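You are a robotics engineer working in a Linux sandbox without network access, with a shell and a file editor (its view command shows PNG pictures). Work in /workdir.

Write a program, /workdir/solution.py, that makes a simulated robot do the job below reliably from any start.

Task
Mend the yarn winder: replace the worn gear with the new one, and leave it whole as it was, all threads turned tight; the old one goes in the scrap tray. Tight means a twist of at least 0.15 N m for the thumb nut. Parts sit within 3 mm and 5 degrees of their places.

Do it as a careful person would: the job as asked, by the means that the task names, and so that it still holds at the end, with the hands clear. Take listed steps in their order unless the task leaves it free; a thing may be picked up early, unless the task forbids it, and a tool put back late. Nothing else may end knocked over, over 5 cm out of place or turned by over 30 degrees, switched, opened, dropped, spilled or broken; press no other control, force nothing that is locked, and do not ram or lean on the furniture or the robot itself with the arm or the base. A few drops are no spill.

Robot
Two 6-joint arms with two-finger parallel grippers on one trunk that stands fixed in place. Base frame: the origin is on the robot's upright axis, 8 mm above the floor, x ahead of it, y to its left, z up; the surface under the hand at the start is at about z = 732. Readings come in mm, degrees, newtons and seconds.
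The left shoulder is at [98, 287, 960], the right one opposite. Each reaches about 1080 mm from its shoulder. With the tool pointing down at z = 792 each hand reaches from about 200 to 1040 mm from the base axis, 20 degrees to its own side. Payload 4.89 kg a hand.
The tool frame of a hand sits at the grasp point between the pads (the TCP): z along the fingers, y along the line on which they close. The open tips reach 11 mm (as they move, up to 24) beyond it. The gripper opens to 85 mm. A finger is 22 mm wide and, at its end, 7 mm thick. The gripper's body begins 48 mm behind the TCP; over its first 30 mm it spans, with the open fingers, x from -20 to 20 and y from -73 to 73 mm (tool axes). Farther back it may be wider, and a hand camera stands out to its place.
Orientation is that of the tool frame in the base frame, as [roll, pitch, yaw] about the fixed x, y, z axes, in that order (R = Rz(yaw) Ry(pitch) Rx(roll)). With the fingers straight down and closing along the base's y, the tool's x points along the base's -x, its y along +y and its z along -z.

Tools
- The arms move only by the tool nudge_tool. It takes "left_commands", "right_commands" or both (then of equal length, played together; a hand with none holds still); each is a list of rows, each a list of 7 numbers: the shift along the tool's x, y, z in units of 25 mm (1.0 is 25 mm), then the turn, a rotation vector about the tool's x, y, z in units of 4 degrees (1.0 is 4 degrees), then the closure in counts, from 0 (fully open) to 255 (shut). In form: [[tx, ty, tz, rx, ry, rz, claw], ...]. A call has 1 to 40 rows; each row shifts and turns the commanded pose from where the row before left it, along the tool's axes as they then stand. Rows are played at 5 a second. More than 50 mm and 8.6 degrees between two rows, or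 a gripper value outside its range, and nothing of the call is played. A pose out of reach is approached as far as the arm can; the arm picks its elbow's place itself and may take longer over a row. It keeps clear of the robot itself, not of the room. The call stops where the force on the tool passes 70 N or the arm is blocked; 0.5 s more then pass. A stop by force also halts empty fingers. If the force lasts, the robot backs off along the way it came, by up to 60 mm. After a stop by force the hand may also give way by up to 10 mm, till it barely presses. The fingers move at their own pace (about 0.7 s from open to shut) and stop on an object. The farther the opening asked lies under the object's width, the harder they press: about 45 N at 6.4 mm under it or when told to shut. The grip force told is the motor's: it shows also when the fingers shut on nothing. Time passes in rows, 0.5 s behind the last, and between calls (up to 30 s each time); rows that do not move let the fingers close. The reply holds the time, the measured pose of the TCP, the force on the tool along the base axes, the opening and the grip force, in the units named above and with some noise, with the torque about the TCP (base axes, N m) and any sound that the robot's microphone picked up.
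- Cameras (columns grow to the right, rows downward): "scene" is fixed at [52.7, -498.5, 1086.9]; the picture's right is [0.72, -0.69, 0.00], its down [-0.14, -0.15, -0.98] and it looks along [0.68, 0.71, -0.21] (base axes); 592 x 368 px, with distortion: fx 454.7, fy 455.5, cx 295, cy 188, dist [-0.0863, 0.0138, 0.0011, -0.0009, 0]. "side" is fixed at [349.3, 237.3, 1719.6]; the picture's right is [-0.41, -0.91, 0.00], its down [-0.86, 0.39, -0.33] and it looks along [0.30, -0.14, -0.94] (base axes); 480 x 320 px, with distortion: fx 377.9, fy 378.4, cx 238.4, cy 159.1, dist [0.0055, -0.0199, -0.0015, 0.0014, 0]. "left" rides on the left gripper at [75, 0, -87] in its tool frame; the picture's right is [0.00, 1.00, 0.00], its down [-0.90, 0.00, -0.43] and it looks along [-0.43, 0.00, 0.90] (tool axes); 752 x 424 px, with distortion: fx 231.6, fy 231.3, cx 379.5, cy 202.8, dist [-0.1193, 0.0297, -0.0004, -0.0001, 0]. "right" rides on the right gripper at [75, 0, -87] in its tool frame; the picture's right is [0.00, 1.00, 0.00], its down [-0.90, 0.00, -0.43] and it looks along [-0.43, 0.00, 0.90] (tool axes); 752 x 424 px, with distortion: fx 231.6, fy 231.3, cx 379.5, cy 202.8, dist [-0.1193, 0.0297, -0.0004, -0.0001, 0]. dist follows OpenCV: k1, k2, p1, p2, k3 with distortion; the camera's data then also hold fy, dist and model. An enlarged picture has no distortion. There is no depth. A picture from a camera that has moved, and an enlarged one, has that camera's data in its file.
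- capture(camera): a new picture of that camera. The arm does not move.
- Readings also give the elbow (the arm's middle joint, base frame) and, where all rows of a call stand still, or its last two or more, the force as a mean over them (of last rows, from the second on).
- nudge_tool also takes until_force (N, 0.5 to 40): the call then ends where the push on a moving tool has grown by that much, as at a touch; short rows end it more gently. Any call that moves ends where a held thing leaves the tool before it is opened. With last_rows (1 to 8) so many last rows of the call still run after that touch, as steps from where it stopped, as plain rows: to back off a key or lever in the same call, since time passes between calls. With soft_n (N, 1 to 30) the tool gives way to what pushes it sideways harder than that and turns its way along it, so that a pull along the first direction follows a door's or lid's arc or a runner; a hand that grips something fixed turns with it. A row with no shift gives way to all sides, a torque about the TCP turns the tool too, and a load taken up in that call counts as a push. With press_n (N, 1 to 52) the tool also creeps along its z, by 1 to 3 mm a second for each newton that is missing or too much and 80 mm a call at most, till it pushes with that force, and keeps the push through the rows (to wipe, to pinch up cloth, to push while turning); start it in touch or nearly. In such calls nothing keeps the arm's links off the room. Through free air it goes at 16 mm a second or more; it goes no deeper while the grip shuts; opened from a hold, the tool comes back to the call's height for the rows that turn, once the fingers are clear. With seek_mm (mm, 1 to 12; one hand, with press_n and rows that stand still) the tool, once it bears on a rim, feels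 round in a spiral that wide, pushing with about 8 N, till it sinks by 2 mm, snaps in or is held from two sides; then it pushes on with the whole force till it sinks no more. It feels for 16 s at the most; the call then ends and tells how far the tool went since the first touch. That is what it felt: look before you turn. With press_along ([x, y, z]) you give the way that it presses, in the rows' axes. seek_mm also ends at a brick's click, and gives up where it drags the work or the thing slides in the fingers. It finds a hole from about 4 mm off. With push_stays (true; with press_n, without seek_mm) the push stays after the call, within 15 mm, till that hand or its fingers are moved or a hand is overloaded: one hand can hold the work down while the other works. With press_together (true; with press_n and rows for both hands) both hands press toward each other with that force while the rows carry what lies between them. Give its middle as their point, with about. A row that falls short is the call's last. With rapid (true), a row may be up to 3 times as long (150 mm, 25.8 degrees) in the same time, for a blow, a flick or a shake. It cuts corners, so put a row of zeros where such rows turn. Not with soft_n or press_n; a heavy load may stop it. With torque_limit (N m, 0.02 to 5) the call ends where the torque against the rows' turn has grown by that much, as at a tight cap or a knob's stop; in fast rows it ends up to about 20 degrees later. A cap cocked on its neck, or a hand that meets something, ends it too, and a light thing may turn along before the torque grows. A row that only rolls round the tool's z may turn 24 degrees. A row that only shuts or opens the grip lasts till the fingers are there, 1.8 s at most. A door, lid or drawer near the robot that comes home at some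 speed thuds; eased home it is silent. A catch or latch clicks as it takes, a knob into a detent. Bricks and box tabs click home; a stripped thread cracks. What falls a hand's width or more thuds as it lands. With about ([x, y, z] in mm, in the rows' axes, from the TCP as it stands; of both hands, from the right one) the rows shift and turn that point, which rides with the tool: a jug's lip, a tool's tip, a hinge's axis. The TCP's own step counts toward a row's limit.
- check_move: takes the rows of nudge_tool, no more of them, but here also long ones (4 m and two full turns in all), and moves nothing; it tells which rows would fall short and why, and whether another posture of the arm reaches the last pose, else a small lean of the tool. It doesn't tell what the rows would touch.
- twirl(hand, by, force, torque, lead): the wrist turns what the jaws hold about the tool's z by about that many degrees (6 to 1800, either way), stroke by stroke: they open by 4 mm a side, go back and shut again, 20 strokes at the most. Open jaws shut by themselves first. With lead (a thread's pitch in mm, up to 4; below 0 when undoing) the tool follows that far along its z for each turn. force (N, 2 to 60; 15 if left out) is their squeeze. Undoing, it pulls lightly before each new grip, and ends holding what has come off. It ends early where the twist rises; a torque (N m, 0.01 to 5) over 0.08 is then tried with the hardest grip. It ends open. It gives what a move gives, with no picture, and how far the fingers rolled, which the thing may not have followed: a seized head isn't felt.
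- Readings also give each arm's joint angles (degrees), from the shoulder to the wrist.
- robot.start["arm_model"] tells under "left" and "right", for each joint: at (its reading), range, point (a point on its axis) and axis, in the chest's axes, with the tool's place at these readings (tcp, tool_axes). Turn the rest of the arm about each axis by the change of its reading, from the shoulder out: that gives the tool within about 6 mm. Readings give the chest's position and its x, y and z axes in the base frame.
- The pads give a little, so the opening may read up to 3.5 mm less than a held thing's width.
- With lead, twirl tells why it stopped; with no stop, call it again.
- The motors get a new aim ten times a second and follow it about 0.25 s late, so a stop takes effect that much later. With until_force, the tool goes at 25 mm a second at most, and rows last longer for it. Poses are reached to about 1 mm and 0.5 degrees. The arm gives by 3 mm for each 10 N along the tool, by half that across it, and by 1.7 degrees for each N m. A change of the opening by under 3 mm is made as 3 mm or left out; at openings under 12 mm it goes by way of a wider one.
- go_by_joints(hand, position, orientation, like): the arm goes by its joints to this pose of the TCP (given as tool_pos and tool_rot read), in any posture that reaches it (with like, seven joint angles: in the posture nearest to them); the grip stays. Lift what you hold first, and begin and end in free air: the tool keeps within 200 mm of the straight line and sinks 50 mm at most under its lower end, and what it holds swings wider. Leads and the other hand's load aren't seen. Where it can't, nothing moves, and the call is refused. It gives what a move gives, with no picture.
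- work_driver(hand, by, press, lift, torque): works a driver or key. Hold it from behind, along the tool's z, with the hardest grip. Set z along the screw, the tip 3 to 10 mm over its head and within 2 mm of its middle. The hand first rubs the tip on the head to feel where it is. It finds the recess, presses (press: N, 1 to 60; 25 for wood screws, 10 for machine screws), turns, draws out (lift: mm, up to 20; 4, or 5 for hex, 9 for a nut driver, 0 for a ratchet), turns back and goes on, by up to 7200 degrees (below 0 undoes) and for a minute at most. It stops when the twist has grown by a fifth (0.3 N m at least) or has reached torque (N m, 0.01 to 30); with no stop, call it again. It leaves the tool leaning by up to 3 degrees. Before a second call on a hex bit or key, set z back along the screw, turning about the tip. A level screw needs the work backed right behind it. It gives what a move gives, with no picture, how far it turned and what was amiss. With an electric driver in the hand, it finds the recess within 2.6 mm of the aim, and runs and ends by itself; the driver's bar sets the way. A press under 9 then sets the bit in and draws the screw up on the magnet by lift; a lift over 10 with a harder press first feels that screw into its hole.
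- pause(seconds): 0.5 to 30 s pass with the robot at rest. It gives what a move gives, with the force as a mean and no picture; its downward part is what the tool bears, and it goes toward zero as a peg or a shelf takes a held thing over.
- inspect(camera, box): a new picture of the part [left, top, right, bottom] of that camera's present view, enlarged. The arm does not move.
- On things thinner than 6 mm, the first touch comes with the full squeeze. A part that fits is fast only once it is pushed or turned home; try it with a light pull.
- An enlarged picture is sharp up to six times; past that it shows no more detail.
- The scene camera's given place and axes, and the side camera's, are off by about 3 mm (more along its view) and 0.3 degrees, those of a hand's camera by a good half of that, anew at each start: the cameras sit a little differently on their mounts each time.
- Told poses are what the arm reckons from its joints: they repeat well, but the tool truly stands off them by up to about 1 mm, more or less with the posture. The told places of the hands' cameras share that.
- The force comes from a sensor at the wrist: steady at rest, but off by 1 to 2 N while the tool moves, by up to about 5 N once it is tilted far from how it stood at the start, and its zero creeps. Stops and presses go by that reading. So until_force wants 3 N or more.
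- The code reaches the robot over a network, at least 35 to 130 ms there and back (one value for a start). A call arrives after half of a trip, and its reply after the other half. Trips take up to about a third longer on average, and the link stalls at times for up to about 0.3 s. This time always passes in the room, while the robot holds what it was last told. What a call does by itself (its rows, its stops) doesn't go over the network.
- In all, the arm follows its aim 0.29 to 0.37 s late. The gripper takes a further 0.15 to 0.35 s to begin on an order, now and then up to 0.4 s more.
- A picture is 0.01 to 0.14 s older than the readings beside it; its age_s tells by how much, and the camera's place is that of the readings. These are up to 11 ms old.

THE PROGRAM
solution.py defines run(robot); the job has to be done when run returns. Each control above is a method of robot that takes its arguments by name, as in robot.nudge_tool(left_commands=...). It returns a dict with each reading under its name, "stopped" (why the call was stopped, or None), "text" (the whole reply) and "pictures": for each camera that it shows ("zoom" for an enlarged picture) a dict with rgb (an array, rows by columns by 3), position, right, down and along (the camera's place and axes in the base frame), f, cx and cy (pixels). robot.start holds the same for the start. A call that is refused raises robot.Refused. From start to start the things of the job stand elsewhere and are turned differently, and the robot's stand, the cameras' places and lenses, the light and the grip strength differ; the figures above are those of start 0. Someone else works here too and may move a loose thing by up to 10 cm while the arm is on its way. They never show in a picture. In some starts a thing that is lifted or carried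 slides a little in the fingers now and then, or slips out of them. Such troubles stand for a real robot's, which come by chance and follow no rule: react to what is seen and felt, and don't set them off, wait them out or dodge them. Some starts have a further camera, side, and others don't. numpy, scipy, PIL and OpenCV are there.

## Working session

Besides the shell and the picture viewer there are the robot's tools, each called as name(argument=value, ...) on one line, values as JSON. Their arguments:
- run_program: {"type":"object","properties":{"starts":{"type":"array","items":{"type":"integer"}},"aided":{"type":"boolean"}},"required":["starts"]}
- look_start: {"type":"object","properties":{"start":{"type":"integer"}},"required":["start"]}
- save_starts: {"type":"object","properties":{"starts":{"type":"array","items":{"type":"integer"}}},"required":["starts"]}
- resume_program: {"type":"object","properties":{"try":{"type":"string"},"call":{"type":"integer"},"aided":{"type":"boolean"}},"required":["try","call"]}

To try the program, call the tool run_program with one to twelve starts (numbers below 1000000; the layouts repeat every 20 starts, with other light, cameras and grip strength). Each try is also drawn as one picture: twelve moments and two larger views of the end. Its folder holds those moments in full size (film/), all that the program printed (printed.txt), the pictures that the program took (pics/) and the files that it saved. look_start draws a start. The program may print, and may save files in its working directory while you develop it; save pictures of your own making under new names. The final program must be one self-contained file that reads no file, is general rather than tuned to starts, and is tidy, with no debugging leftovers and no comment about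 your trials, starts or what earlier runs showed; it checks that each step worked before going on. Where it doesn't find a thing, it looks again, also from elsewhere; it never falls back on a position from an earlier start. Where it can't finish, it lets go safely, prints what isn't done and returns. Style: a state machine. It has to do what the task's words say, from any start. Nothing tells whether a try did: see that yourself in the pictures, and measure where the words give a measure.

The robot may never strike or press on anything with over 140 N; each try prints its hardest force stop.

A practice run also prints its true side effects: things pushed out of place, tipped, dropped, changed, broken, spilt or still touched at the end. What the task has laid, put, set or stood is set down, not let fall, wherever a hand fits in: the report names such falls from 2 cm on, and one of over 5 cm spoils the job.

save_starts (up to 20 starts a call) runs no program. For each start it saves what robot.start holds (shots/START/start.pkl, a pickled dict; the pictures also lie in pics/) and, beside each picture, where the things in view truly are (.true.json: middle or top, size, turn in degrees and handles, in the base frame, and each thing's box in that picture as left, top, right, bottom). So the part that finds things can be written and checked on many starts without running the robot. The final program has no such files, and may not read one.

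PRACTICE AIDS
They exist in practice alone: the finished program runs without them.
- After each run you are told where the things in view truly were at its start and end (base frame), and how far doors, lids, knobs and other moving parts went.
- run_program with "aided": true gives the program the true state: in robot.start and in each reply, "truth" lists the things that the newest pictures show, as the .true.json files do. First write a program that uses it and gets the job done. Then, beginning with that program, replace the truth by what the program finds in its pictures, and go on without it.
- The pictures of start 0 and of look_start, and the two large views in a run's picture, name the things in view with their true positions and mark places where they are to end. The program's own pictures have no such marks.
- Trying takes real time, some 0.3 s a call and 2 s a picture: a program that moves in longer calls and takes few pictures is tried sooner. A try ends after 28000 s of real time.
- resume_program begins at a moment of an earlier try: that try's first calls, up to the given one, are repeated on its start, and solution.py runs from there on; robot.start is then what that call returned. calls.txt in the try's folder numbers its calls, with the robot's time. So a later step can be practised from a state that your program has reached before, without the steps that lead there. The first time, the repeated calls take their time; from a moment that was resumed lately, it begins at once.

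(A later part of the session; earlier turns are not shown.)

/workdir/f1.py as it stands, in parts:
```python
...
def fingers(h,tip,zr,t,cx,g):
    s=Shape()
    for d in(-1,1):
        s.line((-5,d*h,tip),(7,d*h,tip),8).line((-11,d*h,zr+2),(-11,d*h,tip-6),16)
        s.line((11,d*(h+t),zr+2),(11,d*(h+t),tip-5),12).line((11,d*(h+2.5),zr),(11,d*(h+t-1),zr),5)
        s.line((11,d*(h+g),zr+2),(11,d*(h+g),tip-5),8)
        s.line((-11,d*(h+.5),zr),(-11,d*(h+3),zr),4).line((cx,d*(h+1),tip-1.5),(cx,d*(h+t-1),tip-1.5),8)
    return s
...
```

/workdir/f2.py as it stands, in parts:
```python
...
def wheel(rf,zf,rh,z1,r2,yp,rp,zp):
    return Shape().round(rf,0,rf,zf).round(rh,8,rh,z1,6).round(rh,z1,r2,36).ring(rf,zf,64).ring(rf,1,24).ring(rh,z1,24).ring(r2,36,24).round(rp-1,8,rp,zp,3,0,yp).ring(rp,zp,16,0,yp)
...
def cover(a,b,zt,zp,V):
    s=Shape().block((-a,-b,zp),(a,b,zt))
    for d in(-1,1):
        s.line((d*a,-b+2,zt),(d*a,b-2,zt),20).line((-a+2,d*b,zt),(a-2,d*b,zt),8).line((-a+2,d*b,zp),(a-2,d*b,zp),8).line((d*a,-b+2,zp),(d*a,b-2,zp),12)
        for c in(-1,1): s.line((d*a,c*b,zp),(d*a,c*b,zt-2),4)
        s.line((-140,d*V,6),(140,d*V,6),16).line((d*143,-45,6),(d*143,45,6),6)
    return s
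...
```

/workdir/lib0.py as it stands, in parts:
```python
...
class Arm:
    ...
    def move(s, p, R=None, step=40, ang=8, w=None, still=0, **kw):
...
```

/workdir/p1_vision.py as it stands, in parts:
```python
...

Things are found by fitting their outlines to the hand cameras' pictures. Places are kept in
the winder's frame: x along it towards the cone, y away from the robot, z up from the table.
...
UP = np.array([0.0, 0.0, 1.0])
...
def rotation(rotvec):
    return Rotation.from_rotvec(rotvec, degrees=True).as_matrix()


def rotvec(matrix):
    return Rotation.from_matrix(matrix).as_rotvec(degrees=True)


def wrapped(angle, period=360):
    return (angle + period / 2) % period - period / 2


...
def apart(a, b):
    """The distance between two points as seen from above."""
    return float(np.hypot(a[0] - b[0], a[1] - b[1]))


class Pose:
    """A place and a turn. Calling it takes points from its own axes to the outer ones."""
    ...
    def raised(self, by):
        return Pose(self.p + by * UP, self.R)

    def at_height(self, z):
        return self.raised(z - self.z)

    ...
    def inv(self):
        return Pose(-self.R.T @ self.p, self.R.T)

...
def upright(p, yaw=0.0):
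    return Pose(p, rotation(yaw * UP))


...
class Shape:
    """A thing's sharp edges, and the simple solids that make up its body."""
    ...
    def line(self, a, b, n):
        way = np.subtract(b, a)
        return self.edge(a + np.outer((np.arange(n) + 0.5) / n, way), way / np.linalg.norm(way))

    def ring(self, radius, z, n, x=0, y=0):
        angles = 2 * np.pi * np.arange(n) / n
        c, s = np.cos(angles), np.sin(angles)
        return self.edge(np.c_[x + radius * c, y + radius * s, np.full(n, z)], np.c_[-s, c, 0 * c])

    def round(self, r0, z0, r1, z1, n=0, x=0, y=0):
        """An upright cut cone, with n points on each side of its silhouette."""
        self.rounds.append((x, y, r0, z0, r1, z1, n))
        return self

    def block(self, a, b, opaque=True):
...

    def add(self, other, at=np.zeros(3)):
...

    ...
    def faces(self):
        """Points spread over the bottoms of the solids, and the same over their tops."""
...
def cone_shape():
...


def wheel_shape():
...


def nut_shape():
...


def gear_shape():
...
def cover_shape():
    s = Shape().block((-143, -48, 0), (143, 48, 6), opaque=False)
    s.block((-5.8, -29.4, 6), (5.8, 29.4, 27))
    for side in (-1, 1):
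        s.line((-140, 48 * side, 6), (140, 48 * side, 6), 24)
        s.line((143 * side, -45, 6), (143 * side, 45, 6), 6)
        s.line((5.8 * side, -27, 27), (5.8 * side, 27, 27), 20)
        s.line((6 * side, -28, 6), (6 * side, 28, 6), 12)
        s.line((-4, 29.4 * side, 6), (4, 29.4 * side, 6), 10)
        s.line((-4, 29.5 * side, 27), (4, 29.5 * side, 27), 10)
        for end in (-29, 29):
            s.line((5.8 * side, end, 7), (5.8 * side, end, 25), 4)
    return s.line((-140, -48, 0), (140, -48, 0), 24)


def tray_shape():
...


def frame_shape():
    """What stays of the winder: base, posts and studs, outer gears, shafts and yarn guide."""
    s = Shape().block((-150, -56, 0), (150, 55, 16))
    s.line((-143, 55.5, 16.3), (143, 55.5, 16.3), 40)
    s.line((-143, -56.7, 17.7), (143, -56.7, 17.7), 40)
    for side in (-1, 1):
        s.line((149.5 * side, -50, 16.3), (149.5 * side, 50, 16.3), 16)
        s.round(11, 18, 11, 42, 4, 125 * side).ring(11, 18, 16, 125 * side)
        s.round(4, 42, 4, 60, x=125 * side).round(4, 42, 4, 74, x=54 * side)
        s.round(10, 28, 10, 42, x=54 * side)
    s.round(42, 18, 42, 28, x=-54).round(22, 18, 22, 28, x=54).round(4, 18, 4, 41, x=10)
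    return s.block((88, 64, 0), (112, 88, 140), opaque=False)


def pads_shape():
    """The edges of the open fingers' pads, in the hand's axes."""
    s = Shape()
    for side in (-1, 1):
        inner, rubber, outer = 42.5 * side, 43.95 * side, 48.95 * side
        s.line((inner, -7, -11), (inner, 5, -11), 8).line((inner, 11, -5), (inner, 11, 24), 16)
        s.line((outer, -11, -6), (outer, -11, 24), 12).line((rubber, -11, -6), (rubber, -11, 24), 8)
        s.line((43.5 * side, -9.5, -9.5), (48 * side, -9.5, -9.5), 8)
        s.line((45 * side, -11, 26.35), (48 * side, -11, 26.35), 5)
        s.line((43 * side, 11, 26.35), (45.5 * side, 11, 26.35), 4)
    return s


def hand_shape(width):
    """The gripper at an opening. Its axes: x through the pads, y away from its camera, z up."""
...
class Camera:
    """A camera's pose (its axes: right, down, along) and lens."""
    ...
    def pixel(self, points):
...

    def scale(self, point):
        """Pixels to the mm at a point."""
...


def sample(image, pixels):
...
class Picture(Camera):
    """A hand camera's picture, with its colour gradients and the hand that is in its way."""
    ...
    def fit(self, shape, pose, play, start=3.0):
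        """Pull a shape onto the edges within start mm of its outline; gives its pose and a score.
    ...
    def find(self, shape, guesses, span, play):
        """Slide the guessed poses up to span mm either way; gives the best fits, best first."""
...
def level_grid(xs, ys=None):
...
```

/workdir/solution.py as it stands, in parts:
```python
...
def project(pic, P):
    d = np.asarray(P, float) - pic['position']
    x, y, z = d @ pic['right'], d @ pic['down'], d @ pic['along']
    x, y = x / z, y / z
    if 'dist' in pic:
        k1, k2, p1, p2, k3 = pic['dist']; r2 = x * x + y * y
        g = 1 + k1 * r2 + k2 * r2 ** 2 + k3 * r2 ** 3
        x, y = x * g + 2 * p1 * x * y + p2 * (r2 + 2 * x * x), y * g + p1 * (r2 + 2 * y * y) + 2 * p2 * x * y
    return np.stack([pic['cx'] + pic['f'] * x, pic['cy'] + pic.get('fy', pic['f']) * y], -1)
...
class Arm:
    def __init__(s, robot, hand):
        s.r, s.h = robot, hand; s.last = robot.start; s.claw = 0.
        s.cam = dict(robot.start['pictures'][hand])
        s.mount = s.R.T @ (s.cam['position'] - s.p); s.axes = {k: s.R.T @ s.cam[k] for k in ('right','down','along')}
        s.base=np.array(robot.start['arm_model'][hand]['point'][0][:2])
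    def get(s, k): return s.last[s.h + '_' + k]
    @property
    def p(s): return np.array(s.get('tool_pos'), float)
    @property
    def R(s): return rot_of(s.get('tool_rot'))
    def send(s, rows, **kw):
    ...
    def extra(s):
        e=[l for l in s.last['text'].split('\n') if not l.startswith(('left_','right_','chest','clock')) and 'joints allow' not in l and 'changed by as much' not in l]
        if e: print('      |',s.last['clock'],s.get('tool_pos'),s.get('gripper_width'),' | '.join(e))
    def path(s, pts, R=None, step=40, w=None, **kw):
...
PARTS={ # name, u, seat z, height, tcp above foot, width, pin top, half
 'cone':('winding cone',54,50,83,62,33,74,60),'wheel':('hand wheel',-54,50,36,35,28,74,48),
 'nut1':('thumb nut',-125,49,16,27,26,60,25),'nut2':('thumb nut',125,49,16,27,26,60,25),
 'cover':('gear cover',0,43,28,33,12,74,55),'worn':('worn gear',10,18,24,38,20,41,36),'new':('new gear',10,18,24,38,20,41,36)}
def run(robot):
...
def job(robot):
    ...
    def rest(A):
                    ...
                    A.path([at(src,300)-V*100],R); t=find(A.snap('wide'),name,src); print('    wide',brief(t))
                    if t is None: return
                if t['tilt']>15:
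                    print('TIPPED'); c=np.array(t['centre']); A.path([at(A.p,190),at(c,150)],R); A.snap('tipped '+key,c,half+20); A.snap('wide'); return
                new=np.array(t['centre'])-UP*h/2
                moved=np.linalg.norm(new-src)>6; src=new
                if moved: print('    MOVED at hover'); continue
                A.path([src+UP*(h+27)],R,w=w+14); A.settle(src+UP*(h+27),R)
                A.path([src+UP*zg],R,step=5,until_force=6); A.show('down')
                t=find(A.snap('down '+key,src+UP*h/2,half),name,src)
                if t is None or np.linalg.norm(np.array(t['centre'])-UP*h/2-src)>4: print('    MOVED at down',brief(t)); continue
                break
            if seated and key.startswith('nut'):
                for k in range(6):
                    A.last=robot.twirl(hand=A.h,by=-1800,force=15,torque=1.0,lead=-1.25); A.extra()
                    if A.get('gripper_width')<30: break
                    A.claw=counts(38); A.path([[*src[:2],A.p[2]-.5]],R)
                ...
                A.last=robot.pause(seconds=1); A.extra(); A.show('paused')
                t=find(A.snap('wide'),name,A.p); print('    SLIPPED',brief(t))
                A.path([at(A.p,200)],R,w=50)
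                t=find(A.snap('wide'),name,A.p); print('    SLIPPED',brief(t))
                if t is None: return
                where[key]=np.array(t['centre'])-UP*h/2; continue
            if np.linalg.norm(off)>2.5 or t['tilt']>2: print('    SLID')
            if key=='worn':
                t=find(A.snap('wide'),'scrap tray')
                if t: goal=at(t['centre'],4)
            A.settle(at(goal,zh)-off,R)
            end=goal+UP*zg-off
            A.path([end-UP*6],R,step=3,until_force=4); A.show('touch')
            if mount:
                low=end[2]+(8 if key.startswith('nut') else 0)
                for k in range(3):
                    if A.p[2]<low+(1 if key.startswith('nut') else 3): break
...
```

View /workdir/pics/a.png

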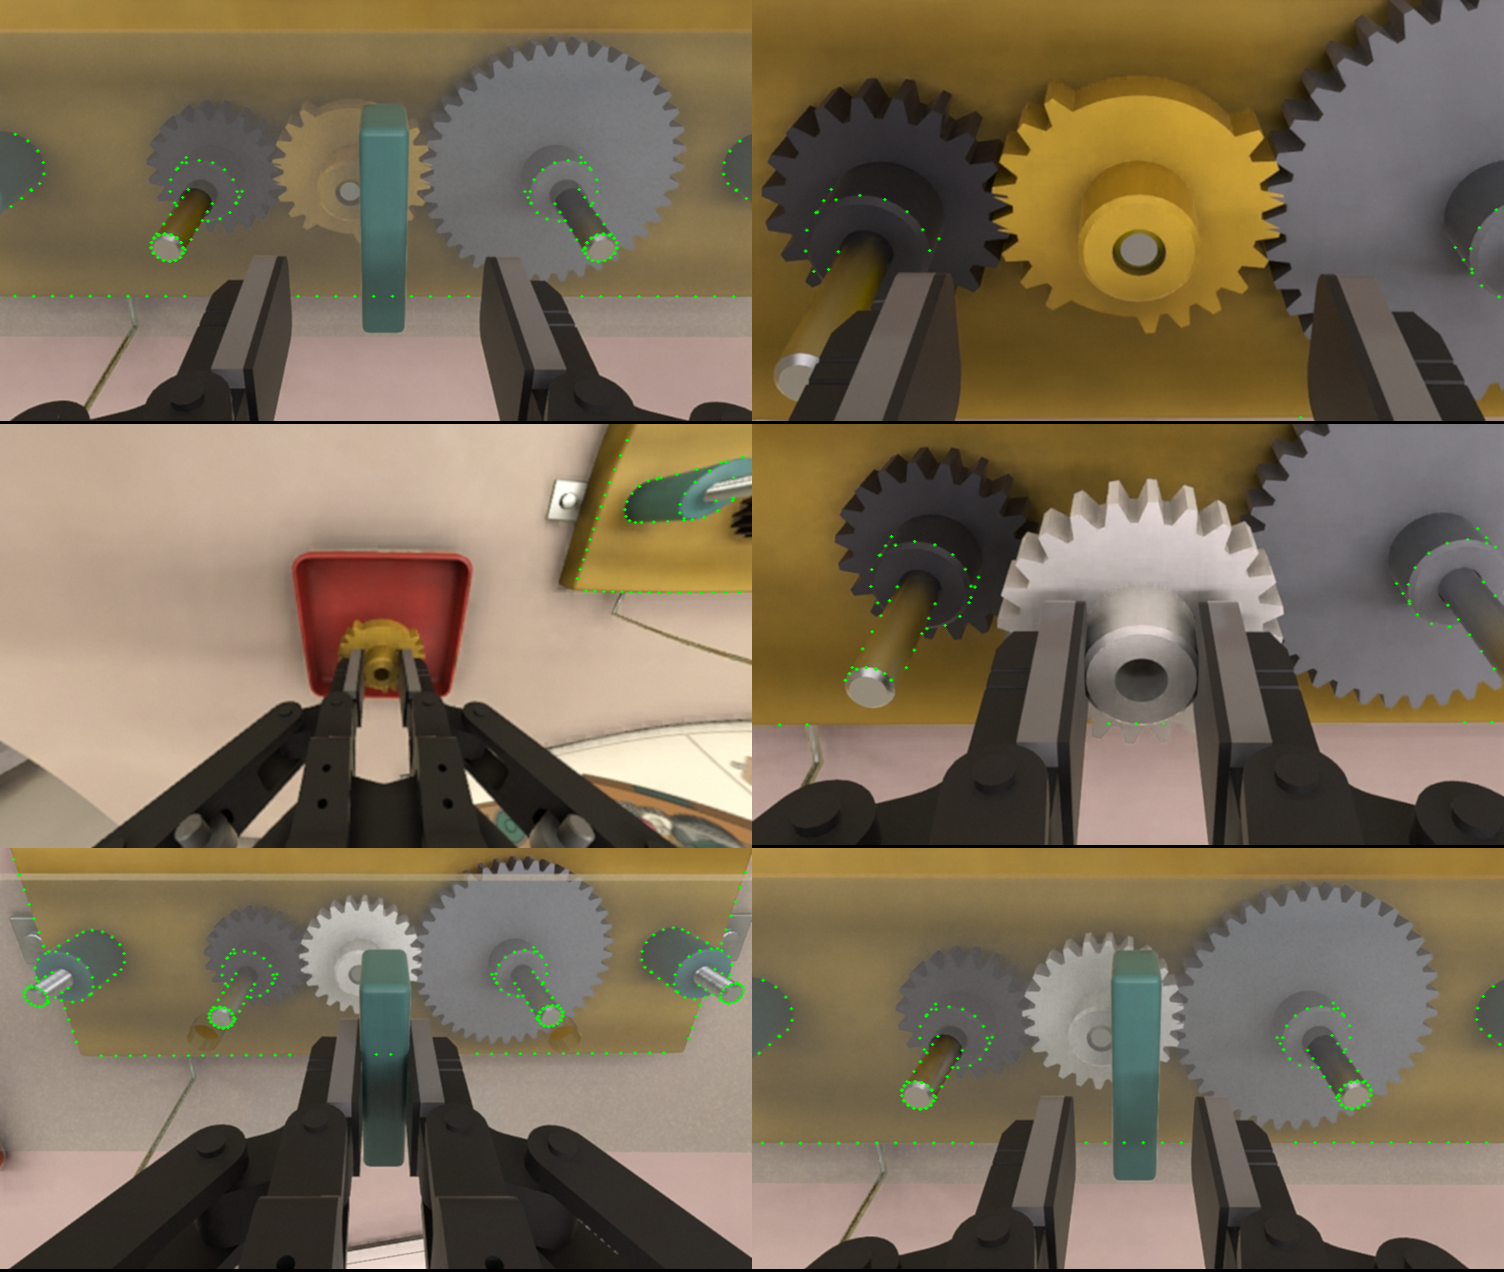

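```bash
cd /workdir && python3 - <<'E'
s=open('p1_vision.py').read()
a=s.index('def frame_shape');b=s.index('def pads_shape')
s=s[:a]+'''def frame_shape():
    """What stays of the winder: base, posts and studs, outer gears, shafts and yarn guide."""
    s = Shape().block((-149, -55, 0), (149, 55, 16))
    for side in (-1, 1):
        post, shaft = 125 * side, 54 * side
        s.line((-143, 55.2 * side, 16.8), (143, 55.2 * side, 16.8), 30)
        s.line((149.3 * side, -50, 16.6), (149.3 * side, 50, 16.6), 16)
        s.round(10.9, 18, 10.9, 42.3, 4, post).ring(10.9, 18, 16, post).ring(10.9, 42.3, 24, post)
        s.round(4, 43, 4, 58.5, 4, post).ring(4, 58.5, 16, post)
        s.round(10, 28, 10, 41, 3, shaft).ring(10, 41, 24, shaft)
        s.round(4, 41, 4, 73.8, 6, shaft).ring(4, 73.8, 16, shaft)
    s.round(42, 18, 42, 28, x=-54).round(22, 18, 22, 28, x=54).round(4, 18, 4, 41, x=10)
    return s.block((88, 64, 0), (112, 88, 140), opaque=False)


'''+s[b:]
s=s.replace('''        s.line((143 * side, -45, 6), (143 * side, 45, 6), 6)
''','''        s.line((143 * side, -45, 6), (143 * side, 45, 6), 16)
        s.ring(4.85, 6, 12, x=54 * side)
''')
open('p1_vision.py','w').write(s)
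E
cat > p2_job.py <<'E'


# ---------------------------------------------------------------- arms

TOOL_AXES = Pose(R=[[0, -1, 0], [-1, 0, 0], [0, 0, -1]])  # between the tool's axes and the hand's
WIDE_OPEN = 85
TRAVEL_HEIGHT = 175     # an empty hand clears the whole winder
VIEW_HEIGHT = 300
EASY_REACH = 820        # from the shoulder's upright axis, at any working height


class Trouble(Exception):
    """A step did not go as it should."""


def camera_pose(data):
    axes = np.array([data["right"], data["down"], data["along"]], float).T
    return Pose(data["position"], Rotation.from_matrix(axes).as_matrix())


class Arm:
    """One arm with its camera. Some methods build rows for nudge_tool, and play() sends them."""

    def __init__(self, robot, side, frame):
        self.robot, self.side, self.reply = robot, side, robot.start
        self.frame = frame              # the winder in the base frame, as this arm reckons it
        self.lens = robot.start["pictures"][side]
        self.mount = (frame @ self.pose).inv @ camera_pose(self.lens)
        self.mount_error = np.zeros(3)
        self.shoulder = np.array(robot.start["arm_model"][side]["point"][0], float)
        self.opening = WIDE_OPEN
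        self.calibrated = False
        self.heard = ""

    def reading(self, name):
        return self.reply[f"{self.side}_{name}"]

    @property
    def pose(self):
        turn = Rotation.from_euler("xyz", self.reading("tool_rot"), degrees=True).as_matrix()
        return self.frame.inv @ Pose(self.reading("tool_pos"), turn) @ TOOL_AXES

    @property
    def width(self):
        return float(np.clip(self.reading("gripper_width"), 0, WIDE_OPEN))

    @property
    def push(self):
        return self.reading("force")[2]

    @property
    def twist(self):
        return self.reading("torque")[2]

    def stretch(self, point):
        return apart(self.frame(point), self.shoulder)

    def within_reach(self, point):
        """A level pose at the point, or nearer to the shoulder where that is too far."""
        back = (self.frame.inv(self.shoulder) - point) * (1, 1, 0)
        return upright(point + back * max(0.0, 1 - EASY_REACH / self.stretch(point)))

    def row(self, shift=(0, 0, 0), turn=(0, 0, 0)):
        closure = 255 * (1 - self.opening / WIDE_OPEN)
        return [float(x) for x in (*TOOL_AXES(shift) / 25, *TOOL_AXES(turn) / 4, closure)]

    def wait(self, rows):
        return [self.row()] * rows

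    def jaws(self, opening):
        self.opening = opening
        return self.wait(1)

    def rise(self, by, pace=4):
        n = int(abs(by) / pace) + 1
        return [self.row(self.pose.R.T @ UP * by / n)] * n

    def roll(self, by, pace=22, pitch=0):
        """Turn about the fingers' axis, anticlockwise from above, following a thread's pitch."""
        n = int(abs(by) / pace) + 1
        return [self.row(UP * pitch * by / 360 / n, UP * by / n)] * n

    def way(self, *goals, pace=45):
        """Straight lines through the goals. The yaw never passes 180, which spares the wrist."""
        rows, here = [], self.pose
        for goal in goals:
            a, b = (np.r_[q.p, rotvec(rotation(-q.yaw * UP) @ q.R), q.yaw] for q in (here, goal))
            n = int(max(np.linalg.norm((b - a)[:3]) / pace, np.linalg.norm((b - a)[3:]) / 7.5)) + 1
            for q in np.linspace(a, b, n + 1)[1:]:
                there = Pose(q[:3], rotation(q[6] * UP) @ rotation(q[3:6]))
                step, here = here.inv @ there, there
                rows.append(self.row(step.p, rotvec(step.R)))
        return rows

    def play(self, rows, **guard):
        """Play rows; tells whether the guard (a touch, a twist, a seek) ended them early."""
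        for first in range(0, len(rows), 40):
            commands = {f"{self.side}_commands": rows[first:first + 40]}
            self.reply = self.robot.nudge_tool(**commands, **guard)
            lines, stopped = self.reply["text"].splitlines(), self.reply["stopped"]
            self.heard += "".join(line for line in lines if line.startswith("heard"))
            if "out of reach" in self.reply["text"]:
                raise Trouble(f"the {self.side} arm fell short")
            if stopped and (not guard or "passed its limit" in stopped):
                raise Trouble(stopped)
            if stopped:
                return True
        return False

    def travel(self, goal, opening=WIDE_OPEN):
        """Take the empty hand to a pose, over the top of everything."""
        here, self.opening = self.pose, opening
        over = [q.at_height(TRAVEL_HEIGHT) for q in (here, goal) if q.z < TRAVEL_HEIGHT]
        near = apart(here.p, goal.p) < 15 and abs(here.yaw - goal.yaw) < 30
        self.play(self.way(*([] if near else over), goal) + self.wait(1))

    def settle(self, goal):
        """Take out what is left of the error after a longer move."""
        for _ in range(3):
            error = self.pose.inv @ goal
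            if np.linalg.norm(error.p * (1, 1, 0.6)) < 0.5 and np.linalg.norm(rotvec(error.R)) < 0.4:
                return
            self.play(self.way(goal, pace=10))

    def withdraw(self):
        """Back to its own side, out of the other arm's way."""
        goal = upright(self.frame.inv(self.shoulder + (390, np.sign(self.shoulder[1]) * 80, 0)))
        if apart(goal.p, self.pose.p) > 30:
            self.travel(goal.at_height(VIEW_HEIGHT), self.opening)

    def look(self, point, span):
        """An enlarged picture that reaches at least span mm to all sides of a point."""
        camera = Camera(self.lens, self.pose @ self.mount)
        share = np.clip(2 * span * camera.scale(point) / camera.size[1], 1 / 6, 1)
        half = share * camera.size / 2
        middle = np.clip(camera.pixel(point), half, camera.size - half)
        box = [int(round(x)) for x in (*(middle - half), *(middle + half))]
        data = self.robot.inspect(camera=self.side, box=box)["pictures"]["zoom"]
        hand = self.frame.inv @ camera_pose(data) @ self.mount.inv
        return Picture(data, hand @ Pose(self.mount_error) @ self.mount, hand, hand_shape(self.width))

    def check_mount(self):
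        """Find where the camera truly sits, from how it sees the open fingers."""
        picture = self.look(self.pose((0, 0, 0)), 42)
        picture.fingers = Shape()
        guesses = [picture.hand.raised(z) for z in range(-10, 11, 2)]
        pads, score = picture.find(pads_shape(), guesses, 10, (3, 3, 3, 0, 0, 0))[0]
        if score > 0.7:
            self.mount_error = self.mount_error - picture.hand.inv(pads.p)
        return score > 0.7


# ---------------------------------------------------------------- things

class Fixing(Enum):
    LOOSE = auto()
    SNAP = auto()
    THREAD = auto()


@dataclass(eq=False)
class Thing:
    name: str
    shape: Shape
    height: float
    span: float                 # a picture of it has to reach this far from its middle
    period: float = 1           # it looks the same after such a turn (1: round)
    yaw_step: float = 1         # turns that are tried when looking for it
    grip_height: float = 0      # of the grasp point over its foot
    grip_width: float = 0
    seat: Pose = None           # its foot's pose in the winder
    pin: float = 0              # the top of the shaft or stud that it goes on
    fixing: Fixing = Fixing.LOOSE
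    pose: Pose = None           # where it was last seen
    fastened: bool = True

    @property
    def middle(self):
        return self.pose((0, 0, self.height / 2))

    @property
    def on_pin(self):
        known = self.pose is not None and self.seat is not None
        return known and apart(self.pose.p, self.seat.p) < 2.5 and self.pose.z < self.pin - 1

    @property
    def in_place(self):
        return self.on_pin and abs(self.pose.z - self.seat.z) < 1.5

    @property
    def yaw_play(self):
        return 3 if self.period > 1 else 0

    def turned(self, pose):
        """The pose in all turns about the thing's axis that are worth telling apart."""
        return [pose @ upright((0, 0, 0), wrapped(yaw, self.period))
                for yaw in np.arange(0, self.period, self.yaw_step)]


class Table:
    """A map of the table in square cells: what is bare, and how high things stand."""

    CELL = 4
    PLACES = level_grid(np.arange(-700, 700, CELL), np.arange(-500, 500, CELL)).reshape(250, 350, 3)
    SPOTS = level_grid(np.arange(-330, 331, 15), np.arange(-270, -20, 15))

    def __init__(self):
        self.unfit = np.zeros(self.PLACES.shape[:2], bool)

    def cells(self, points):
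        index = np.rint((points - self.PLACES[0, 0])[..., 1::-1] / self.CELL).astype(int)
        return tuple(np.moveaxis(np.clip(index, 0, np.array(self.unfit.shape) - 1), -1, 0))

    def survey(self, picture):
        """Rule out the cells that the picture does not show, or where it shows edges."""
        plain = cv2.GaussianBlur(picture.tensor[..., 2], (0, 0), 2) < 20
        plain = sample(plain.astype(np.uint8), picture.pixel(self.PLACES))
        self.unfit = cv2.erode(plain, np.ones((9, 9), np.uint8)) == 0

    def rule_out(self, shape, pose):
        self.unfit[self.cells(pose(shape.faces[0]))] = True

    def skyline(self, obstacles, margin):
        heights = np.zeros(self.unfit.shape, np.float32)
        for shape, pose in obstacles:
            tops = pose(shape.faces[1])
            np.maximum.at(heights, self.cells(tops), tops[:, 2])
        size = 2 * round(margin / self.CELL) + 1
        return cv2.dilate(heights, cv2.getStructuringElement(cv2.MORPH_ELLIPSE, (size, size)))

    def clearance(self, skyline, shape, poses):
        """The least room in height under a shape in any of these poses."""
        bottoms = np.vstack([pose(shape.faces[0]) for pose in poses])
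        return float((bottoms[:, 2] - skyline[self.cells(bottoms)]).min())

    def free_spot(self, thing, obstacles):
        """The bare, roomy place that is nearest to the thing's seat."""
        under = self.cells(self.SPOTS[:, None] + thing.shape.faces[0])
        crowded = (self.skyline(obstacles, 36)[under] > 0).any(1)
        cost = np.linalg.norm(self.SPOTS - thing.seat.p, axis=1)
        return self.SPOTS[(cost + 2000 * self.unfit[under].mean(1) + 5000 * crowded).argmin()]


# ---------------------------------------------------------------- the job

class Aim(Enum):
    ASIDE = "take off the {}"
    SCRAP = "put the {} in the scrap tray"
    MOUNT = "fit the {}"


class State(Enum):
    FIND_WINDER = auto()
    SURVEY = auto()
    LOOK = auto()
    SEARCH = auto()
    GRASP = auto()
    UNSCREW = auto()
    DRAW_OFF = auto()
    CARRY = auto()
    ALIGN = auto()
    SET_DOWN = auto()
    SLIP_ON = auto()
    PRESS_HOME = auto()
    SCREW_DOWN = auto()
    TIGHTEN = auto()
    LET_GO = auto()
    NEXT_STEP = auto()
    FINAL_CHECK = auto()
    RECOVER = auto()
    GIVE_UP = auto()
    DONE = auto()


SEEN = 0.5              # the least score at which a thing counts as found
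RESTING_LEVELS = (0, 4, 18, 28, 49)  # table, tray, base, gears, cover
CARRY_HEIGHT = 96       # of a carried thing's foot: over the shafts and a standing cone
PITCH = 1.25
STROKE = 240
TIGHT = 0.2             # N m; the task asks for 0.15
STATES_PER_STEP = 90


class Job:
    """Each state is the method of its name, which returns the next state.

    A step moves one thing. It begins and ends with LOOK, and is repeated until the thing is
    seen where it belongs.
    """

    def __init__(self, robot):
        self.robot = robot
        ahead = upright((680, 0, 735), -90)
        self.arms = [Arm(robot, side, ahead) for side in ("right", "left")]
        self.arm = self.arms[0]
        self.table, self.frame = Table(), frame_shape()

        self.cone = Thing("winding cone", cone_shape(), 83, 62, grip_height=62, grip_width=33,
                          seat=Pose((54, 0, 50)), pin=75, fixing=Fixing.SNAP)
        self.wheel = Thing("hand wheel", wheel_shape(), 36, 55, 360, 12, grip_height=35,
                           grip_width=28, seat=Pose((-54, 0, 50)), pin=75, fixing=Fixing.SNAP)
        left, right = (Thing(f"{side} thumb nut", nut_shape(), 16, 38, grip_height=28, grip_width=26,
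                             seat=Pose((x, 0, 49)), pin=60, fixing=Fixing.THREAD)
                       for side, x in (("left", -125), ("right", 125)))
        self.cover = Thing("gear cover", cover_shape(), 28, 85, 180, 2.5, grip_height=33,
                           grip_width=12, seat=Pose((0, 0, 43)), pin=75)
        self.worn, self.new = (Thing(f"{age} gear", gear_shape(), 24, 48, 15, 3.75, grip_height=36.5,
                                     grip_width=20, seat=Pose((10, 0, 18)), pin=41)
                               for age in ("worn", "new"))
        self.tray = Thing("scrap tray", tray_shape(), 22, 85, 90, 5)
        stack = [self.cone, right, self.wheel, left, self.cover]
        for thing in stack + [self.worn]:
            thing.pose = thing.seat
        self.things = stack + [self.worn, self.new, self.tray]
        self.rebuild = [self.new, self.cover, left, self.wheel, right, self.cone]
        self.steps = [(thing, Aim.ASIDE) for thing in stack] + [(self.worn, Aim.SCRAP)]
        self.steps += [(thing, Aim.MOUNT) for thing in self.rebuild]

        self.hold = None        # the pose of the thing in the hand's axes, while it is carried
        self.bound_for = None   # the aim of this carry: the step's, or ASIDE for a new grip
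        self.goal = None        # where the thing's foot is to go
        self.states_left = STATES_PER_STEP
        self.last_trouble = "the winder was not found"

    def run(self):
        state = State.FIND_WINDER
        while state is not State.DONE:
            self.states_left -= 1
            if self.states_left < 0:
                state = State.GIVE_UP
            try:
                state = getattr(self, state.name.lower())()
            except (Trouble, self.robot.Refused) as trouble:
                self.last_trouble = str(trouble)
                print(f"{self.thing.name}, {state.name.lower()}: {trouble}")
                state = State.DONE if state is State.GIVE_UP else State.RECOVER

    # -------- what is known

    @property
    def thing(self):
        return self.steps[0][0]

    @property
    def aim(self):
        return self.steps[0][1]

    @property
    def gripping(self):
        shut = self.arm.opening < self.thing.grip_width
        return shut and -7 < self.arm.width - self.thing.grip_width < 6

    def obstacles(self):
        others = [t for t in self.things if t.pose is not None and t is not self.thing]
        return [(self.frame, Pose())] + [(t.shape, t.pose) for t in others]

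    def winder_shape(self):
        shape = Shape().add(self.frame)
        for thing in self.things:
            if thing.in_place and thing not in (self.worn, self.new):
                shape.add(thing.shape, thing.seat.p)
        return shape

    def achieved(self, thing, aim):
        if aim is Aim.MOUNT:
            return thing.in_place and (thing.fastened or thing.fixing is Fixing.LOOSE)
        if aim is Aim.SCRAP:
            return np.abs(self.tray.pose.inv(thing.pose.p)).max() < 32
        winder = self.table.skyline([(self.frame, Pose())], 8)
        return thing.pose.z < 3 and self.table.clearance(winder, thing.shape, [thing.pose]) > -5

    def destination(self, aim):
        if aim is Aim.MOUNT:
            return self.thing.seat.p
        if aim is Aim.SCRAP:
            return self.tray.pose((0, 0, 4))
        obstacles = self.obstacles()
        if self.cover.on_pin and not self.new.on_pin and self.thing is not self.cover:
            obstacles.append((self.cover.shape, Pose(self.table.free_spot(self.cover, obstacles))))
        return self.table.free_spot(self.thing, obstacles)

    def grasp_pose(self):
        """The hand's pose on the thing, turned only as far as is needed to clear its neighbours."""
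        thing = self.thing
        freedom = {self.cover: 0, self.wheel: 40}.get(thing, 100)
        yaw = wrapped(thing.pose.yaw, thing.period) if freedom < 100 else 0
        poses = [upright(thing.pose((0, 0, thing.grip_height)), yaw + turn)
                 for turn in sorted(range(-freedom, freedom + 1, 20), key=abs)
                 if abs(yaw + turn) <= 140]
        if thing.on_pin:
            return poses[0]
        skyline, hand = self.table.skyline(self.obstacles(), 4), hand_shape(thing.grip_width + 12)
        return max(poses, key=lambda pose: min(self.table.clearance(skyline, hand, [pose]), 0))

    def hand_at_goal(self):
        """The hand's pose that stands the held thing upright on its goal."""
        yaw = self.hold.yaw
        if self.bound_for is Aim.MOUNT:
            yaw += wrapped(self.thing.seat.yaw - yaw, self.thing.period)
        return upright(self.goal, yaw) @ self.hold.inv

    # -------- looking

    def choose_arm(self, *points):
        """Go on with the same arm if it reaches the points easily, else with the nearer one."""
        def stretch(arm):
            return max(arm.stretch(point) for point in points)

        if stretch(self.arm) > EASY_REACH:
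            self.arm = min(self.arms, key=stretch)
        for other in self.arms:
            if other is not self.arm:
                other.withdraw()
        if not self.arm.calibrated and not self.calibrate():
            raise Trouble(f"the {self.arm.side} camera could not make out the winder")
        return self.arm

    def calibrate(self):
        """Let the arm check its camera and take its own measure of where the winder is."""
        arm = self.arm
        for stand in ((0, 0, TRAVEL_HEIGHT), (0, -60, TRAVEL_HEIGHT + 30)):
            arm.travel(arm.within_reach(stand))
            if not arm.check_mount():
                continue
            guesses = [Pose((0, 0, z)) for z in range(-12, 13, 3)]
            picture = arm.look(np.array([0, 0, 60]), 98)
            pose, score = picture.find(self.winder_shape(), guesses, 12, (3, 3, 3, 0, 0, 2))[0]
            if score > SEEN:
                arm.frame, arm.calibrated = arm.frame @ upright(pose.p, pose.yaw), True
                return True
        return False

    def spot(self, picture, thing, around, span, levels):
        """The pose of a thing that stands upright near a point at one of these levels, or None."""
        guesses = [pose for z in levels for pose in thing.turned(Pose(around).at_height(z))]
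        others = [t.middle for t in self.things
                  if t.pose is not None and t is not thing and t.height == thing.height]
        for pose, score in picture.find(thing.shape, guesses, span, (4, 4, 1, 0, 0, thing.yaw_play)):
            if score > SEEN and all(apart(pose.p, other) > 15 for other in others):
                return upright(pose.p, pose.yaw)
        return None

    def sweep(self, thing, around):
        """Look for a thing from high up: first around a point, then over the rest of the table."""
        stands = [around] + list(level_grid((0, -280, 280), (40, -170)))
        for stand in stands:
            arm = self.choose_arm(stand)
            arm.travel(arm.within_reach((stand[0], min(stand[1], 100), VIEW_HEIGHT)))
            for shift in [np.zeros(3), *level_grid((-100, 100), (-80, 80))]:
                middle = (stand + shift) * (1, 1, 0)
                picture = arm.look(middle + UP * thing.height / 2, 90 + thing.span)
                pose = self.spot(picture, thing, middle, 115, [0])
                if pose is not None:
                    thing.pose = pose.at_height(0)
                    return True
        self.last_trouble = f"the {thing.name} was not found"
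        return False

    def find_tray(self):
        arm = self.choose_arm(self.tray.pose.p)
        arm.travel(arm.within_reach(self.tray.pose.p + (0, -20, TRAVEL_HEIGHT)))
        pose = self.spot(arm.look(self.tray.middle, 110), self.tray, self.tray.pose.p, 25, [0])
        if pose is not None:
            self.tray.pose = pose
        return pose is not None or self.sweep(self.tray, self.tray.pose.p)

    # -------- states: finding

    def find_winder(self):
        arm = self.arm
        self.arms[1].withdraw()
        for stand in ((0, -20), (0, -170), (200, -20), (-120, -100)):
            arm.travel(arm.within_reach((*stand, VIEW_HEIGHT + 20)))
            picture, whole = arm.look(np.array([*stand, 50]), 210), self.winder_shape()
            wheels = picture.find(self.wheel.shape, [Pose((*stand, 50))], 260, (4, 4, 0, 0, 0, 0))
            guesses = [upright(wheels[0][0].p, yaw) @ self.wheel.seat.inv for yaw in range(-90, 91, 2)]
            pose, score = picture.find(whole, guesses, 5, (4, 4, 10, 0, 0, 2))[0]
            if score > 0.4:
                before = arm.frame
                arm.frame = before @ upright(pose.p, pose.yaw)
                if self.calibrate():
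                    self.arms[1].frame = arm.frame
                    return State.SURVEY
                arm.frame = before
        return State.GIVE_UP

    def survey(self):
        """Find bare room on the table, the tray and the new gear before anything is taken apart."""
        self.arm.travel(self.arm.within_reach((0, -140, VIEW_HEIGHT)))
        self.table.survey(self.arm.look(np.array([0, -140, 0]), 230))
        found = self.sweep(self.tray, np.array([200, 40, 0])) and self.sweep(self.new, np.array([-170, 40, 0]))
        return State.LOOK if found else State.GIVE_UP

    def look(self):
        """Hover over the thing and measure it; the step is over if it is where it belongs."""
        thing = self.thing
        if apart(self.arm.pose.p, thing.pose.p) > 15:
            self.choose_arm(thing.pose.p, self.destination(self.aim))
        opening = thing.grip_width + 34
        hover = self.grasp_pose().at_height(thing.pose.z + thing.height + 42)
        room = self.table.clearance(self.table.skyline(self.obstacles(), 4), hand_shape(opening), [hover])
        self.arm.travel(hover.raised(max(0, 4 - room)), opening)
        picture = self.arm.look(thing.middle, thing.span)
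        pose = self.spot(picture, thing, thing.pose.p, 20, [thing.pose.z])
        if pose is None and thing.on_pin:
            pose = self.spot(picture, thing, thing.seat.p, 5, np.arange(thing.seat.z, thing.pin + 2, 3))
        if pose is None:
            return State.SEARCH
        moved, thing.pose = apart(pose.p, thing.pose.p) > 8, pose
        if self.achieved(thing, self.aim):
            return State.NEXT_STEP
        if self.aim is not Aim.MOUNT and thing.in_place and thing is not self.cover:
            heir = self.new if thing is self.worn else thing
            heir.seat = upright(thing.seat.p, pose.yaw)
        return State.LOOK if moved else State.GRASP

    def search(self):
        return State.LOOK if self.sweep(self.thing, self.thing.pose.p) else State.GIVE_UP

    # -------- states: taking

    def grasp(self):
        arm, thing, grasp = self.arm, self.thing, self.grasp_pose()
        above = grasp.at_height(thing.pose.z + thing.height + 28)
        arm.play(arm.jaws(thing.grip_width + 12) + arm.way(above, pace=20))
        if arm.play(arm.way(grasp, pace=5), until_force=5):
            raise Trouble("the fingers touched something on the way down")
        pose = self.spot(arm.look(thing.middle, thing.span), thing, thing.pose.p, 3, [thing.pose.z])
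        if pose is None or apart(pose.p, thing.pose.p) > 3:
            raise Trouble("it is no longer between the fingers")
        thing.pose = pose
        arm.settle(Pose(self.grasp_pose().p, grasp.R))
        arm.play(arm.jaws(0))
        if not self.gripping:
            raise Trouble(f"the fingers shut to {arm.width:.0f} mm")
        if thing.on_pin and self.aim is Aim.MOUNT and not thing.fastened:
            if thing.fixing is not Fixing.LOOSE:
                return State.SCREW_DOWN if thing.fixing is Fixing.THREAD else State.PRESS_HOME
        if thing.on_pin and thing.fixing is Fixing.THREAD:
            return State.UNSCREW
        self.hold = arm.pose.inv @ thing.pose
        return State.DRAW_OFF

    def swing_to(self, end):
        """Rows that open the jaws and roll the hand to one end (1 or -1) of its stroke."""
        arm = self.arm
        wrist = arm.reading("joint angles")[-1] - arm.pose.yaw
        middle = np.clip(wrist, -45, 45) - wrist
        return arm.jaws(self.thing.grip_width + 9) + arm.roll(middle + end * STROKE / 2 - arm.pose.yaw)

    def unscrew(self):
        """Turn the nut stroke by stroke, and feel with a light pull whether it has come off."""
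        arm, pull = self.arm, 3.5
        arm.play(self.swing_to(-1) + arm.wait(3))
        unloaded, back = arm.push, []
        for _ in range(int((self.thing.pin - self.thing.pose.z) / PITCH * 360 / STROKE) + 1):
            arm.play(back + arm.jaws(0) + arm.roll(STROKE, pitch=PITCH) + arm.rise(pull) + arm.wait(2))
            if not self.gripping:
                raise Trouble("the fingers lost it")
            if arm.push > unloaded - 3:
                self.hold = Pose(-self.thing.grip_height * UP)
                return State.DRAW_OFF
            back = arm.rise(-pull) + self.swing_to(-1)
        raise Trouble("it has not come off its thread")

    def draw_off(self):
        """Lift the thing slowly until it is clear of its shaft or stud."""
        arm, thing = self.arm, self.thing
        if thing.on_pin:
            rows = arm.rise(thing.pin + 8 - (arm.pose @ self.hold).z)
            guard = {} if thing.fixing is Fixing.SNAP else {"until_force": 20}
            if arm.play(rows, **guard) or not self.gripping:
                raise Trouble("it did not come off")
        thing.fastened, self.bound_for = False, self.aim
        return State.CARRY

    # -------- states: carrying

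    def over_goal(self):
        """The hand's pose with the thing a little above what it goes on or into."""
        top = {Aim.MOUNT: self.thing.pin, Aim.SCRAP: self.tray.height, Aim.ASIDE: 4}[self.bound_for]
        return self.hand_at_goal().raised(top + 12 - self.goal[2])

    def carry(self):
        arm, thing = self.arm, self.thing
        self.goal = self.destination(self.bound_for)
        here, there = arm.pose, self.over_goal()
        height = CARRY_HEIGHT - self.hold.z
        track = [upright(p, yaw).at_height(height) for p, yaw in
                 zip(np.linspace(here.p, there.p, 60), np.linspace(here.yaw, there.yaw, 60))]
        skyline = self.table.skyline(self.obstacles(), 8)
        room = min(self.table.clearance(skyline, hand_shape(arm.width), track),
                   self.table.clearance(skyline, thing.shape, [pose @ self.hold for pose in track]))
        height += max(0, 12 - room)
        arm.play(arm.way(here.at_height(height), there.at_height(height), there, pace=25))
        thing.pose = arm.pose @ self.hold
        return State.ALIGN

    def align(self):
        """See how the thing lies in the fingers and where it is to go, and line the two up."""
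        arm, thing = self.arm, self.thing
        picture = arm.look(thing.middle, thing.span)
        play = (1, 4, 4, 5, 0.3, thing.yaw_play)
        pads = Pose(-15 * UP)
        guesses = [picture.hand @ Pose(pads.p + z * UP, rotation((pitch, 0, 0))) @ pads.inv @ self.hold
                   for z in range(-9, 4, 3) for pitch in range(-24, 25, 6)]
        pose, score = picture.find(thing.shape, guesses, 8, play)[0]
        pose, score = picture.find(thing.shape, thing.turned(pose), 2, play)[0]
        if score < 0.4 or not self.gripping:
            raise Trouble("it does not show in the fingers")
        self.hold = picture.hand.inv @ pose
        if self.bound_for is Aim.MOUNT:
            if self.hold.tilt > 8 or np.linalg.norm(self.hold((0, 0, thing.grip_height))) > 8:
                raise Trouble("it has slid too far in the fingers")
            winder, _ = picture.fit(self.winder_shape(), Pose(), (0.5, 0.5, 0.1, 0, 0, 0.05), start=1.5)
            arm.frame = arm.frame @ upright(winder.p, winder.yaw)
        if self.bound_for is Aim.SCRAP:
            tray = self.spot(arm.look(self.tray.middle, 200), self.tray, self.tray.pose.p, 110, [0])
            if tray is None:
                raise Trouble("the tray is not under the hand")
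            self.tray.pose = tray.at_height(0)
            if apart(tray.p, self.goal) > 8:
                return State.CARRY
        arm.settle(self.over_goal().raised(-8))
        return State.SLIP_ON if self.bound_for is Aim.MOUNT else State.SET_DOWN

    # -------- states: putting

    def lower(self):
        """Go down until the thing bears on something; tells how far it then is over its goal."""
        arm = self.arm
        arm.play(arm.rise(self.goal[2] - 7 - (arm.pose @ self.hold).z, pace=2.5), until_force=4)
        if not self.gripping:
            raise Trouble("the fingers lost it")
        return (arm.pose @ self.hold).z - self.goal[2]

    def set_down(self):
        if self.lower() > 3 and self.lower() > 3:
            self.table.rule_out(self.thing.shape, Pose(self.goal))
            return State.CARRY
        return State.LET_GO

    def slip_on(self):
        """Lower the thing onto its shaft or stud, feeling for the hole where it bears on a rim."""
        arm, thing = self.arm, self.thing
        allowed = {Fixing.LOOSE: 1.5, Fixing.SNAP: 5, Fixing.THREAD: 9}[thing.fixing]
        for _ in range(4):
            if self.lower() < allowed:
                return State.PRESS_HOME if thing.fixing is Fixing.SNAP else State.LET_GO
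            arm.play(arm.wait(3), press_n=8, seek_mm=4)
        return State.CARRY

    def press_home(self):
        arm = self.arm
        arm.heard = ""
        for _ in range(14):
            arm.play(arm.rise(-3, pace=2))
            if "snap" in arm.heard or arm.push > 52:
                self.thing.fastened, self.thing.pose, self.hold = True, self.thing.seat, None
                break
        return State.LET_GO

    def screw_down(self):
        """Run the nut down with a light grip, which slips before the thread can come to harm."""
        arm, thing = self.arm, self.thing
        press, back = 1, []
        for _ in range(int((thing.pose.z - thing.seat.z) / PITCH * 360 / STROKE) + 2):
            arm.play(back + self.swing_to(1) + arm.jaws(thing.grip_width - 3) + arm.rise(-press))
            if not self.gripping:
                raise Trouble("the fingers lost it")
            if arm.play(arm.roll(-STROKE, pitch=PITCH), torque_limit=0.1):
                return State.TIGHTEN
            thing.pose = thing.pose.raised(-PITCH * STROKE / 360)
            back = arm.rise(press)
        return State.LET_GO

    def tighten(self):
        """Give the nut a slow last twist and read the torque with the hand at rest."""
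        arm, thing = self.arm, self.thing
        arm.play(self.swing_to(0) + arm.wait(3))
        unloaded = arm.twist
        arm.play(arm.jaws(0) + arm.wait(1))
        for _ in range(3):
            missing = TIGHT - (arm.twist - unloaded)
            arm.play(arm.roll(-19, pace=0.5, pitch=PITCH), torque_limit=float(max(missing, 0.05)))
            arm.play(arm.wait(3))
            if arm.twist - unloaded > TIGHT:
                thing.fastened, thing.pose = True, thing.seat
                break
        return State.LET_GO

    def let_go(self):
        """Ease off, open the fingers and draw them up over the thing."""
        arm, thing = self.arm, self.thing
        for _ in range(4):
            if abs(arm.push) > 8:
                arm.play(arm.rise(0.3 * arm.push))
        if self.hold is not None:
            pose = arm.pose @ self.hold
            thing.pose, self.hold = upright(pose.p, pose.yaw), None
        rows = arm.jaws(max(thing.grip_width, min(arm.width, 70)) + 12)
        arm.play(rows + arm.rise(thing.height + 36 - thing.grip_height, pace=15))
        return State.LOOK

    # -------- states: ending

    def next_step(self):
        if len(self.steps) == 1:
            return State.FINAL_CHECK
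        self.steps.pop(0)
        self.states_left, self.last_trouble = STATES_PER_STEP, "it did not end up in its place"
        return State.LOOK

    def final_check(self):
        """Look over the tray and the whole winder once more, then take the hands away."""
        amiss = []
        if self.find_tray():
            picture = self.arm.look(self.tray.middle, 75)
            if self.spot(picture, self.worn, self.tray.pose.p, 30, [4]) is None:
                amiss.append((self.worn, Aim.SCRAP))
        arm = self.choose_arm(np.zeros(3))
        arm.travel(arm.within_reach((0, 0, TRAVEL_HEIGHT)))
        picture = arm.look(np.array([0, 0, 60]), 98)
        for thing in self.rebuild[1:]:
            pose, score = picture.fit(thing.shape, thing.seat, (2, 2, 1, 0, 0, thing.yaw_play))
            if score < 0.35 or np.linalg.norm(pose.p - thing.seat.p) > 2.5:
                amiss.append((thing, Aim.MOUNT))
        if amiss:
            self.steps = amiss
            return State.LOOK
        arm.withdraw()
        print("The winder is mended, and the worn gear is in the scrap tray.")
        return State.DONE

    def recover(self):
        """Set a thing that is still held aside for a new grip, else get clear and look again."""
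        arm, thing = self.arm, self.thing
        arm.play(arm.wait(3))
        if not self.arms[0].calibrated:
            return State.FIND_WINDER
        if self.new.pose is None:
            return State.SURVEY
        if self.hold is not None:
            thing.pose = arm.pose @ self.hold
            if self.gripping and not thing.on_pin:
                if self.bound_for is not Aim.ASIDE:
                    self.bound_for = Aim.ASIDE
                    return State.CARRY
                arm.play(arm.rise(-thing.pose.z - 5), until_force=4)
            elif self.gripping:
                arm.play(arm.rise(thing.seat.z - thing.pose.z), until_force=10)
            else:
                thing.pose, self.hold = thing.seat if thing.on_pin else thing.pose.at_height(0), None
        return State.LET_GO if arm.pose.z < TRAVEL_HEIGHT else State.LOOK

    def give_up(self):
        print(f"Stopped: {self.last_trouble}.")
        print("Not done: " + "; ".join(aim.value.format(thing.name) for thing, aim in self.steps) + ".")
        arm = self.arm
        if self.hold is not None and self.gripping:
            arm.play(arm.rise(-(arm.pose @ self.hold).z - 5), until_force=4)
        if arm.pose.z < TRAVEL_HEIGHT:
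            self.let_go()
        arm.withdraw()
        return State.DONE


def run(robot):
    Job(robot).run()
E
cat > p3_dev.py <<'E'


# ================= development tail (not part of the final program)
import pickle as _pk, traceback as _tb, time as _tm
_LOG = []; _N = [0]; _ARM = [None]
def _log(*a): _LOG.append(" ".join(str(x) for x in a))
def _ps(q): return "None" if q is None else "(%.1f %.1f %.1f|%.1f %.1f %.1f)" % (*q.p, *rotvec(rotation(-q.yaw * UP) @ q.R)[:2], q.yaw)
class _Spy:
    def __init__(s, r): s.r = r; s.start = r.start; s.Refused = r.Refused; s.clock = 0
    def nudge_tool(s, **k):
        _N[0] += 1; r = s.r.nudge_tool(**k); s.clock = r["clock"]; return r
    def inspect(s, **k):
        _N[0] += 1; return s.r.inspect(**k)
_play = Arm.play
def _play2(s, rows, **g):
    try: return _play(s, rows, **g)
    finally:
        e = [l for l in s.reply["text"].split("\n") if not l.startswith(("left_", "right_", "chest", "clock", "stops so far")) and "joints allow" not in l]
        _log("     #%d %s t%.0f n%d" % (_N[0], s.side[0], s.reply["clock"], len(rows)), _ps(s.pose), "w%.1f" % s.width, "F", s.reading("force"), "T", s.twist, g or "", " | ".join(e).replace("; the commanded pose is now the measured one", "")[:200])
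Arm.play = _play2
_pinit = Picture.__init__; _PICS = {}
def _pinit2(s, data, pose, hand, fingers):
    _pinit(s, data, pose, hand, fingers); s.n = _N[0]
    _PICS[s.n] = dict(data={k: v for k, v in data.items() if k != "rgb"}, pose=(pose.p, pose.R), hand=(hand.p, hand.R), w=2 * (abs(fingers.blocks[1][1][0]) + 1.5), finds=[])
Picture.__init__ = _pinit2
_find = Picture.find
def _find2(s, shape, guesses, span, play):
    t = _tm.process_time(); r = _find(s, shape, guesses, span, play)
    _PICS[s.n]["finds"].append((len(shape.points), r[0][0].p, r[0][0].R, r[0][1]))
    _log("     @%d find pts%d g%d span%d cpu%.1f" % (s.n, len(shape.points), len(guesses), span, _tm.process_time() - t), _ps(r[0][0]), "score %.2f" % r[0][1], "other %.2f" % max([0] + [q[1] for q in r if apart(q[0].p, r[0][0].p) > 5]))
    return r
Picture.find = _find2
def _wrap(name):
    f = getattr(Job, name)
    def g(s):
        _log("%s  %s %s t%.0f" % (name.upper(), s.thing.name, s.aim.name, s.robot.clock)); fr = s.arm.frame; a = s.arm
        try: return f(s)
        except Exception as e: _log("  !!TROUBLE", repr(e)); raise
        finally:
            if name == "align": _log("   hold", _ps(s.hold), "frame change", _ps(fr.inv @ a.frame))
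            if name in ("find_winder", "final_check"): _log("   frames", [(_ps(a.frame), a.mount_error.round(2)) for a in s.arms])
    setattr(Job, name, g)
for _s in State:
    if _s is not State.DONE: _wrap(_s.name.lower())
def run(robot):
    spy = _Spy(robot)
    try: Job(spy).run()
    except Exception: _log(_tb.format_exc()); print(_tb.format_exc()[-600:])
    finally:
        print("t", spy.clock, "calls", _N[0]); open("log.txt", "w").write("\n".join(_LOG) + "\n"); _pk.dump(_PICS, open("pics.pkl", "wb"))
E
cat > build.sh <<'E'
#!/bin/bash
cd /workdir; cat p1_vision.py p2_job.py > clean.py
if [ "$1" = dev ]; then cat clean.py p3_dev.py $2 > solution.py; else cp clean.py solution.py; fi
python3 -c "import solution" && wc -l solution.py
E
chmod +x build.sh; ./build.sh dev; head -8 runs/009_start9/calls.txt | cut -c1-200; ls runs/009_start9/pics | head -14
```

```text
1212 solution.py
1 2.2 s nudge_tool
2 4.3 s nudge_tool
3 4.4 s capture
4 4.4 s inspect
5 6.1 s nudge_tool
6 6.1 s inspect
7 10.8 s nudge_tool
8 14.0 s nudge_tool
000_left.json
000_left.png
000_right.json
000_right.png
000_scene.json
000_scene.png
000_side.json
000_side.png
003_right.json
003_right.png
004_zoom.json
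004_zoom.png
007_zoom.json
007_zoom.png
```

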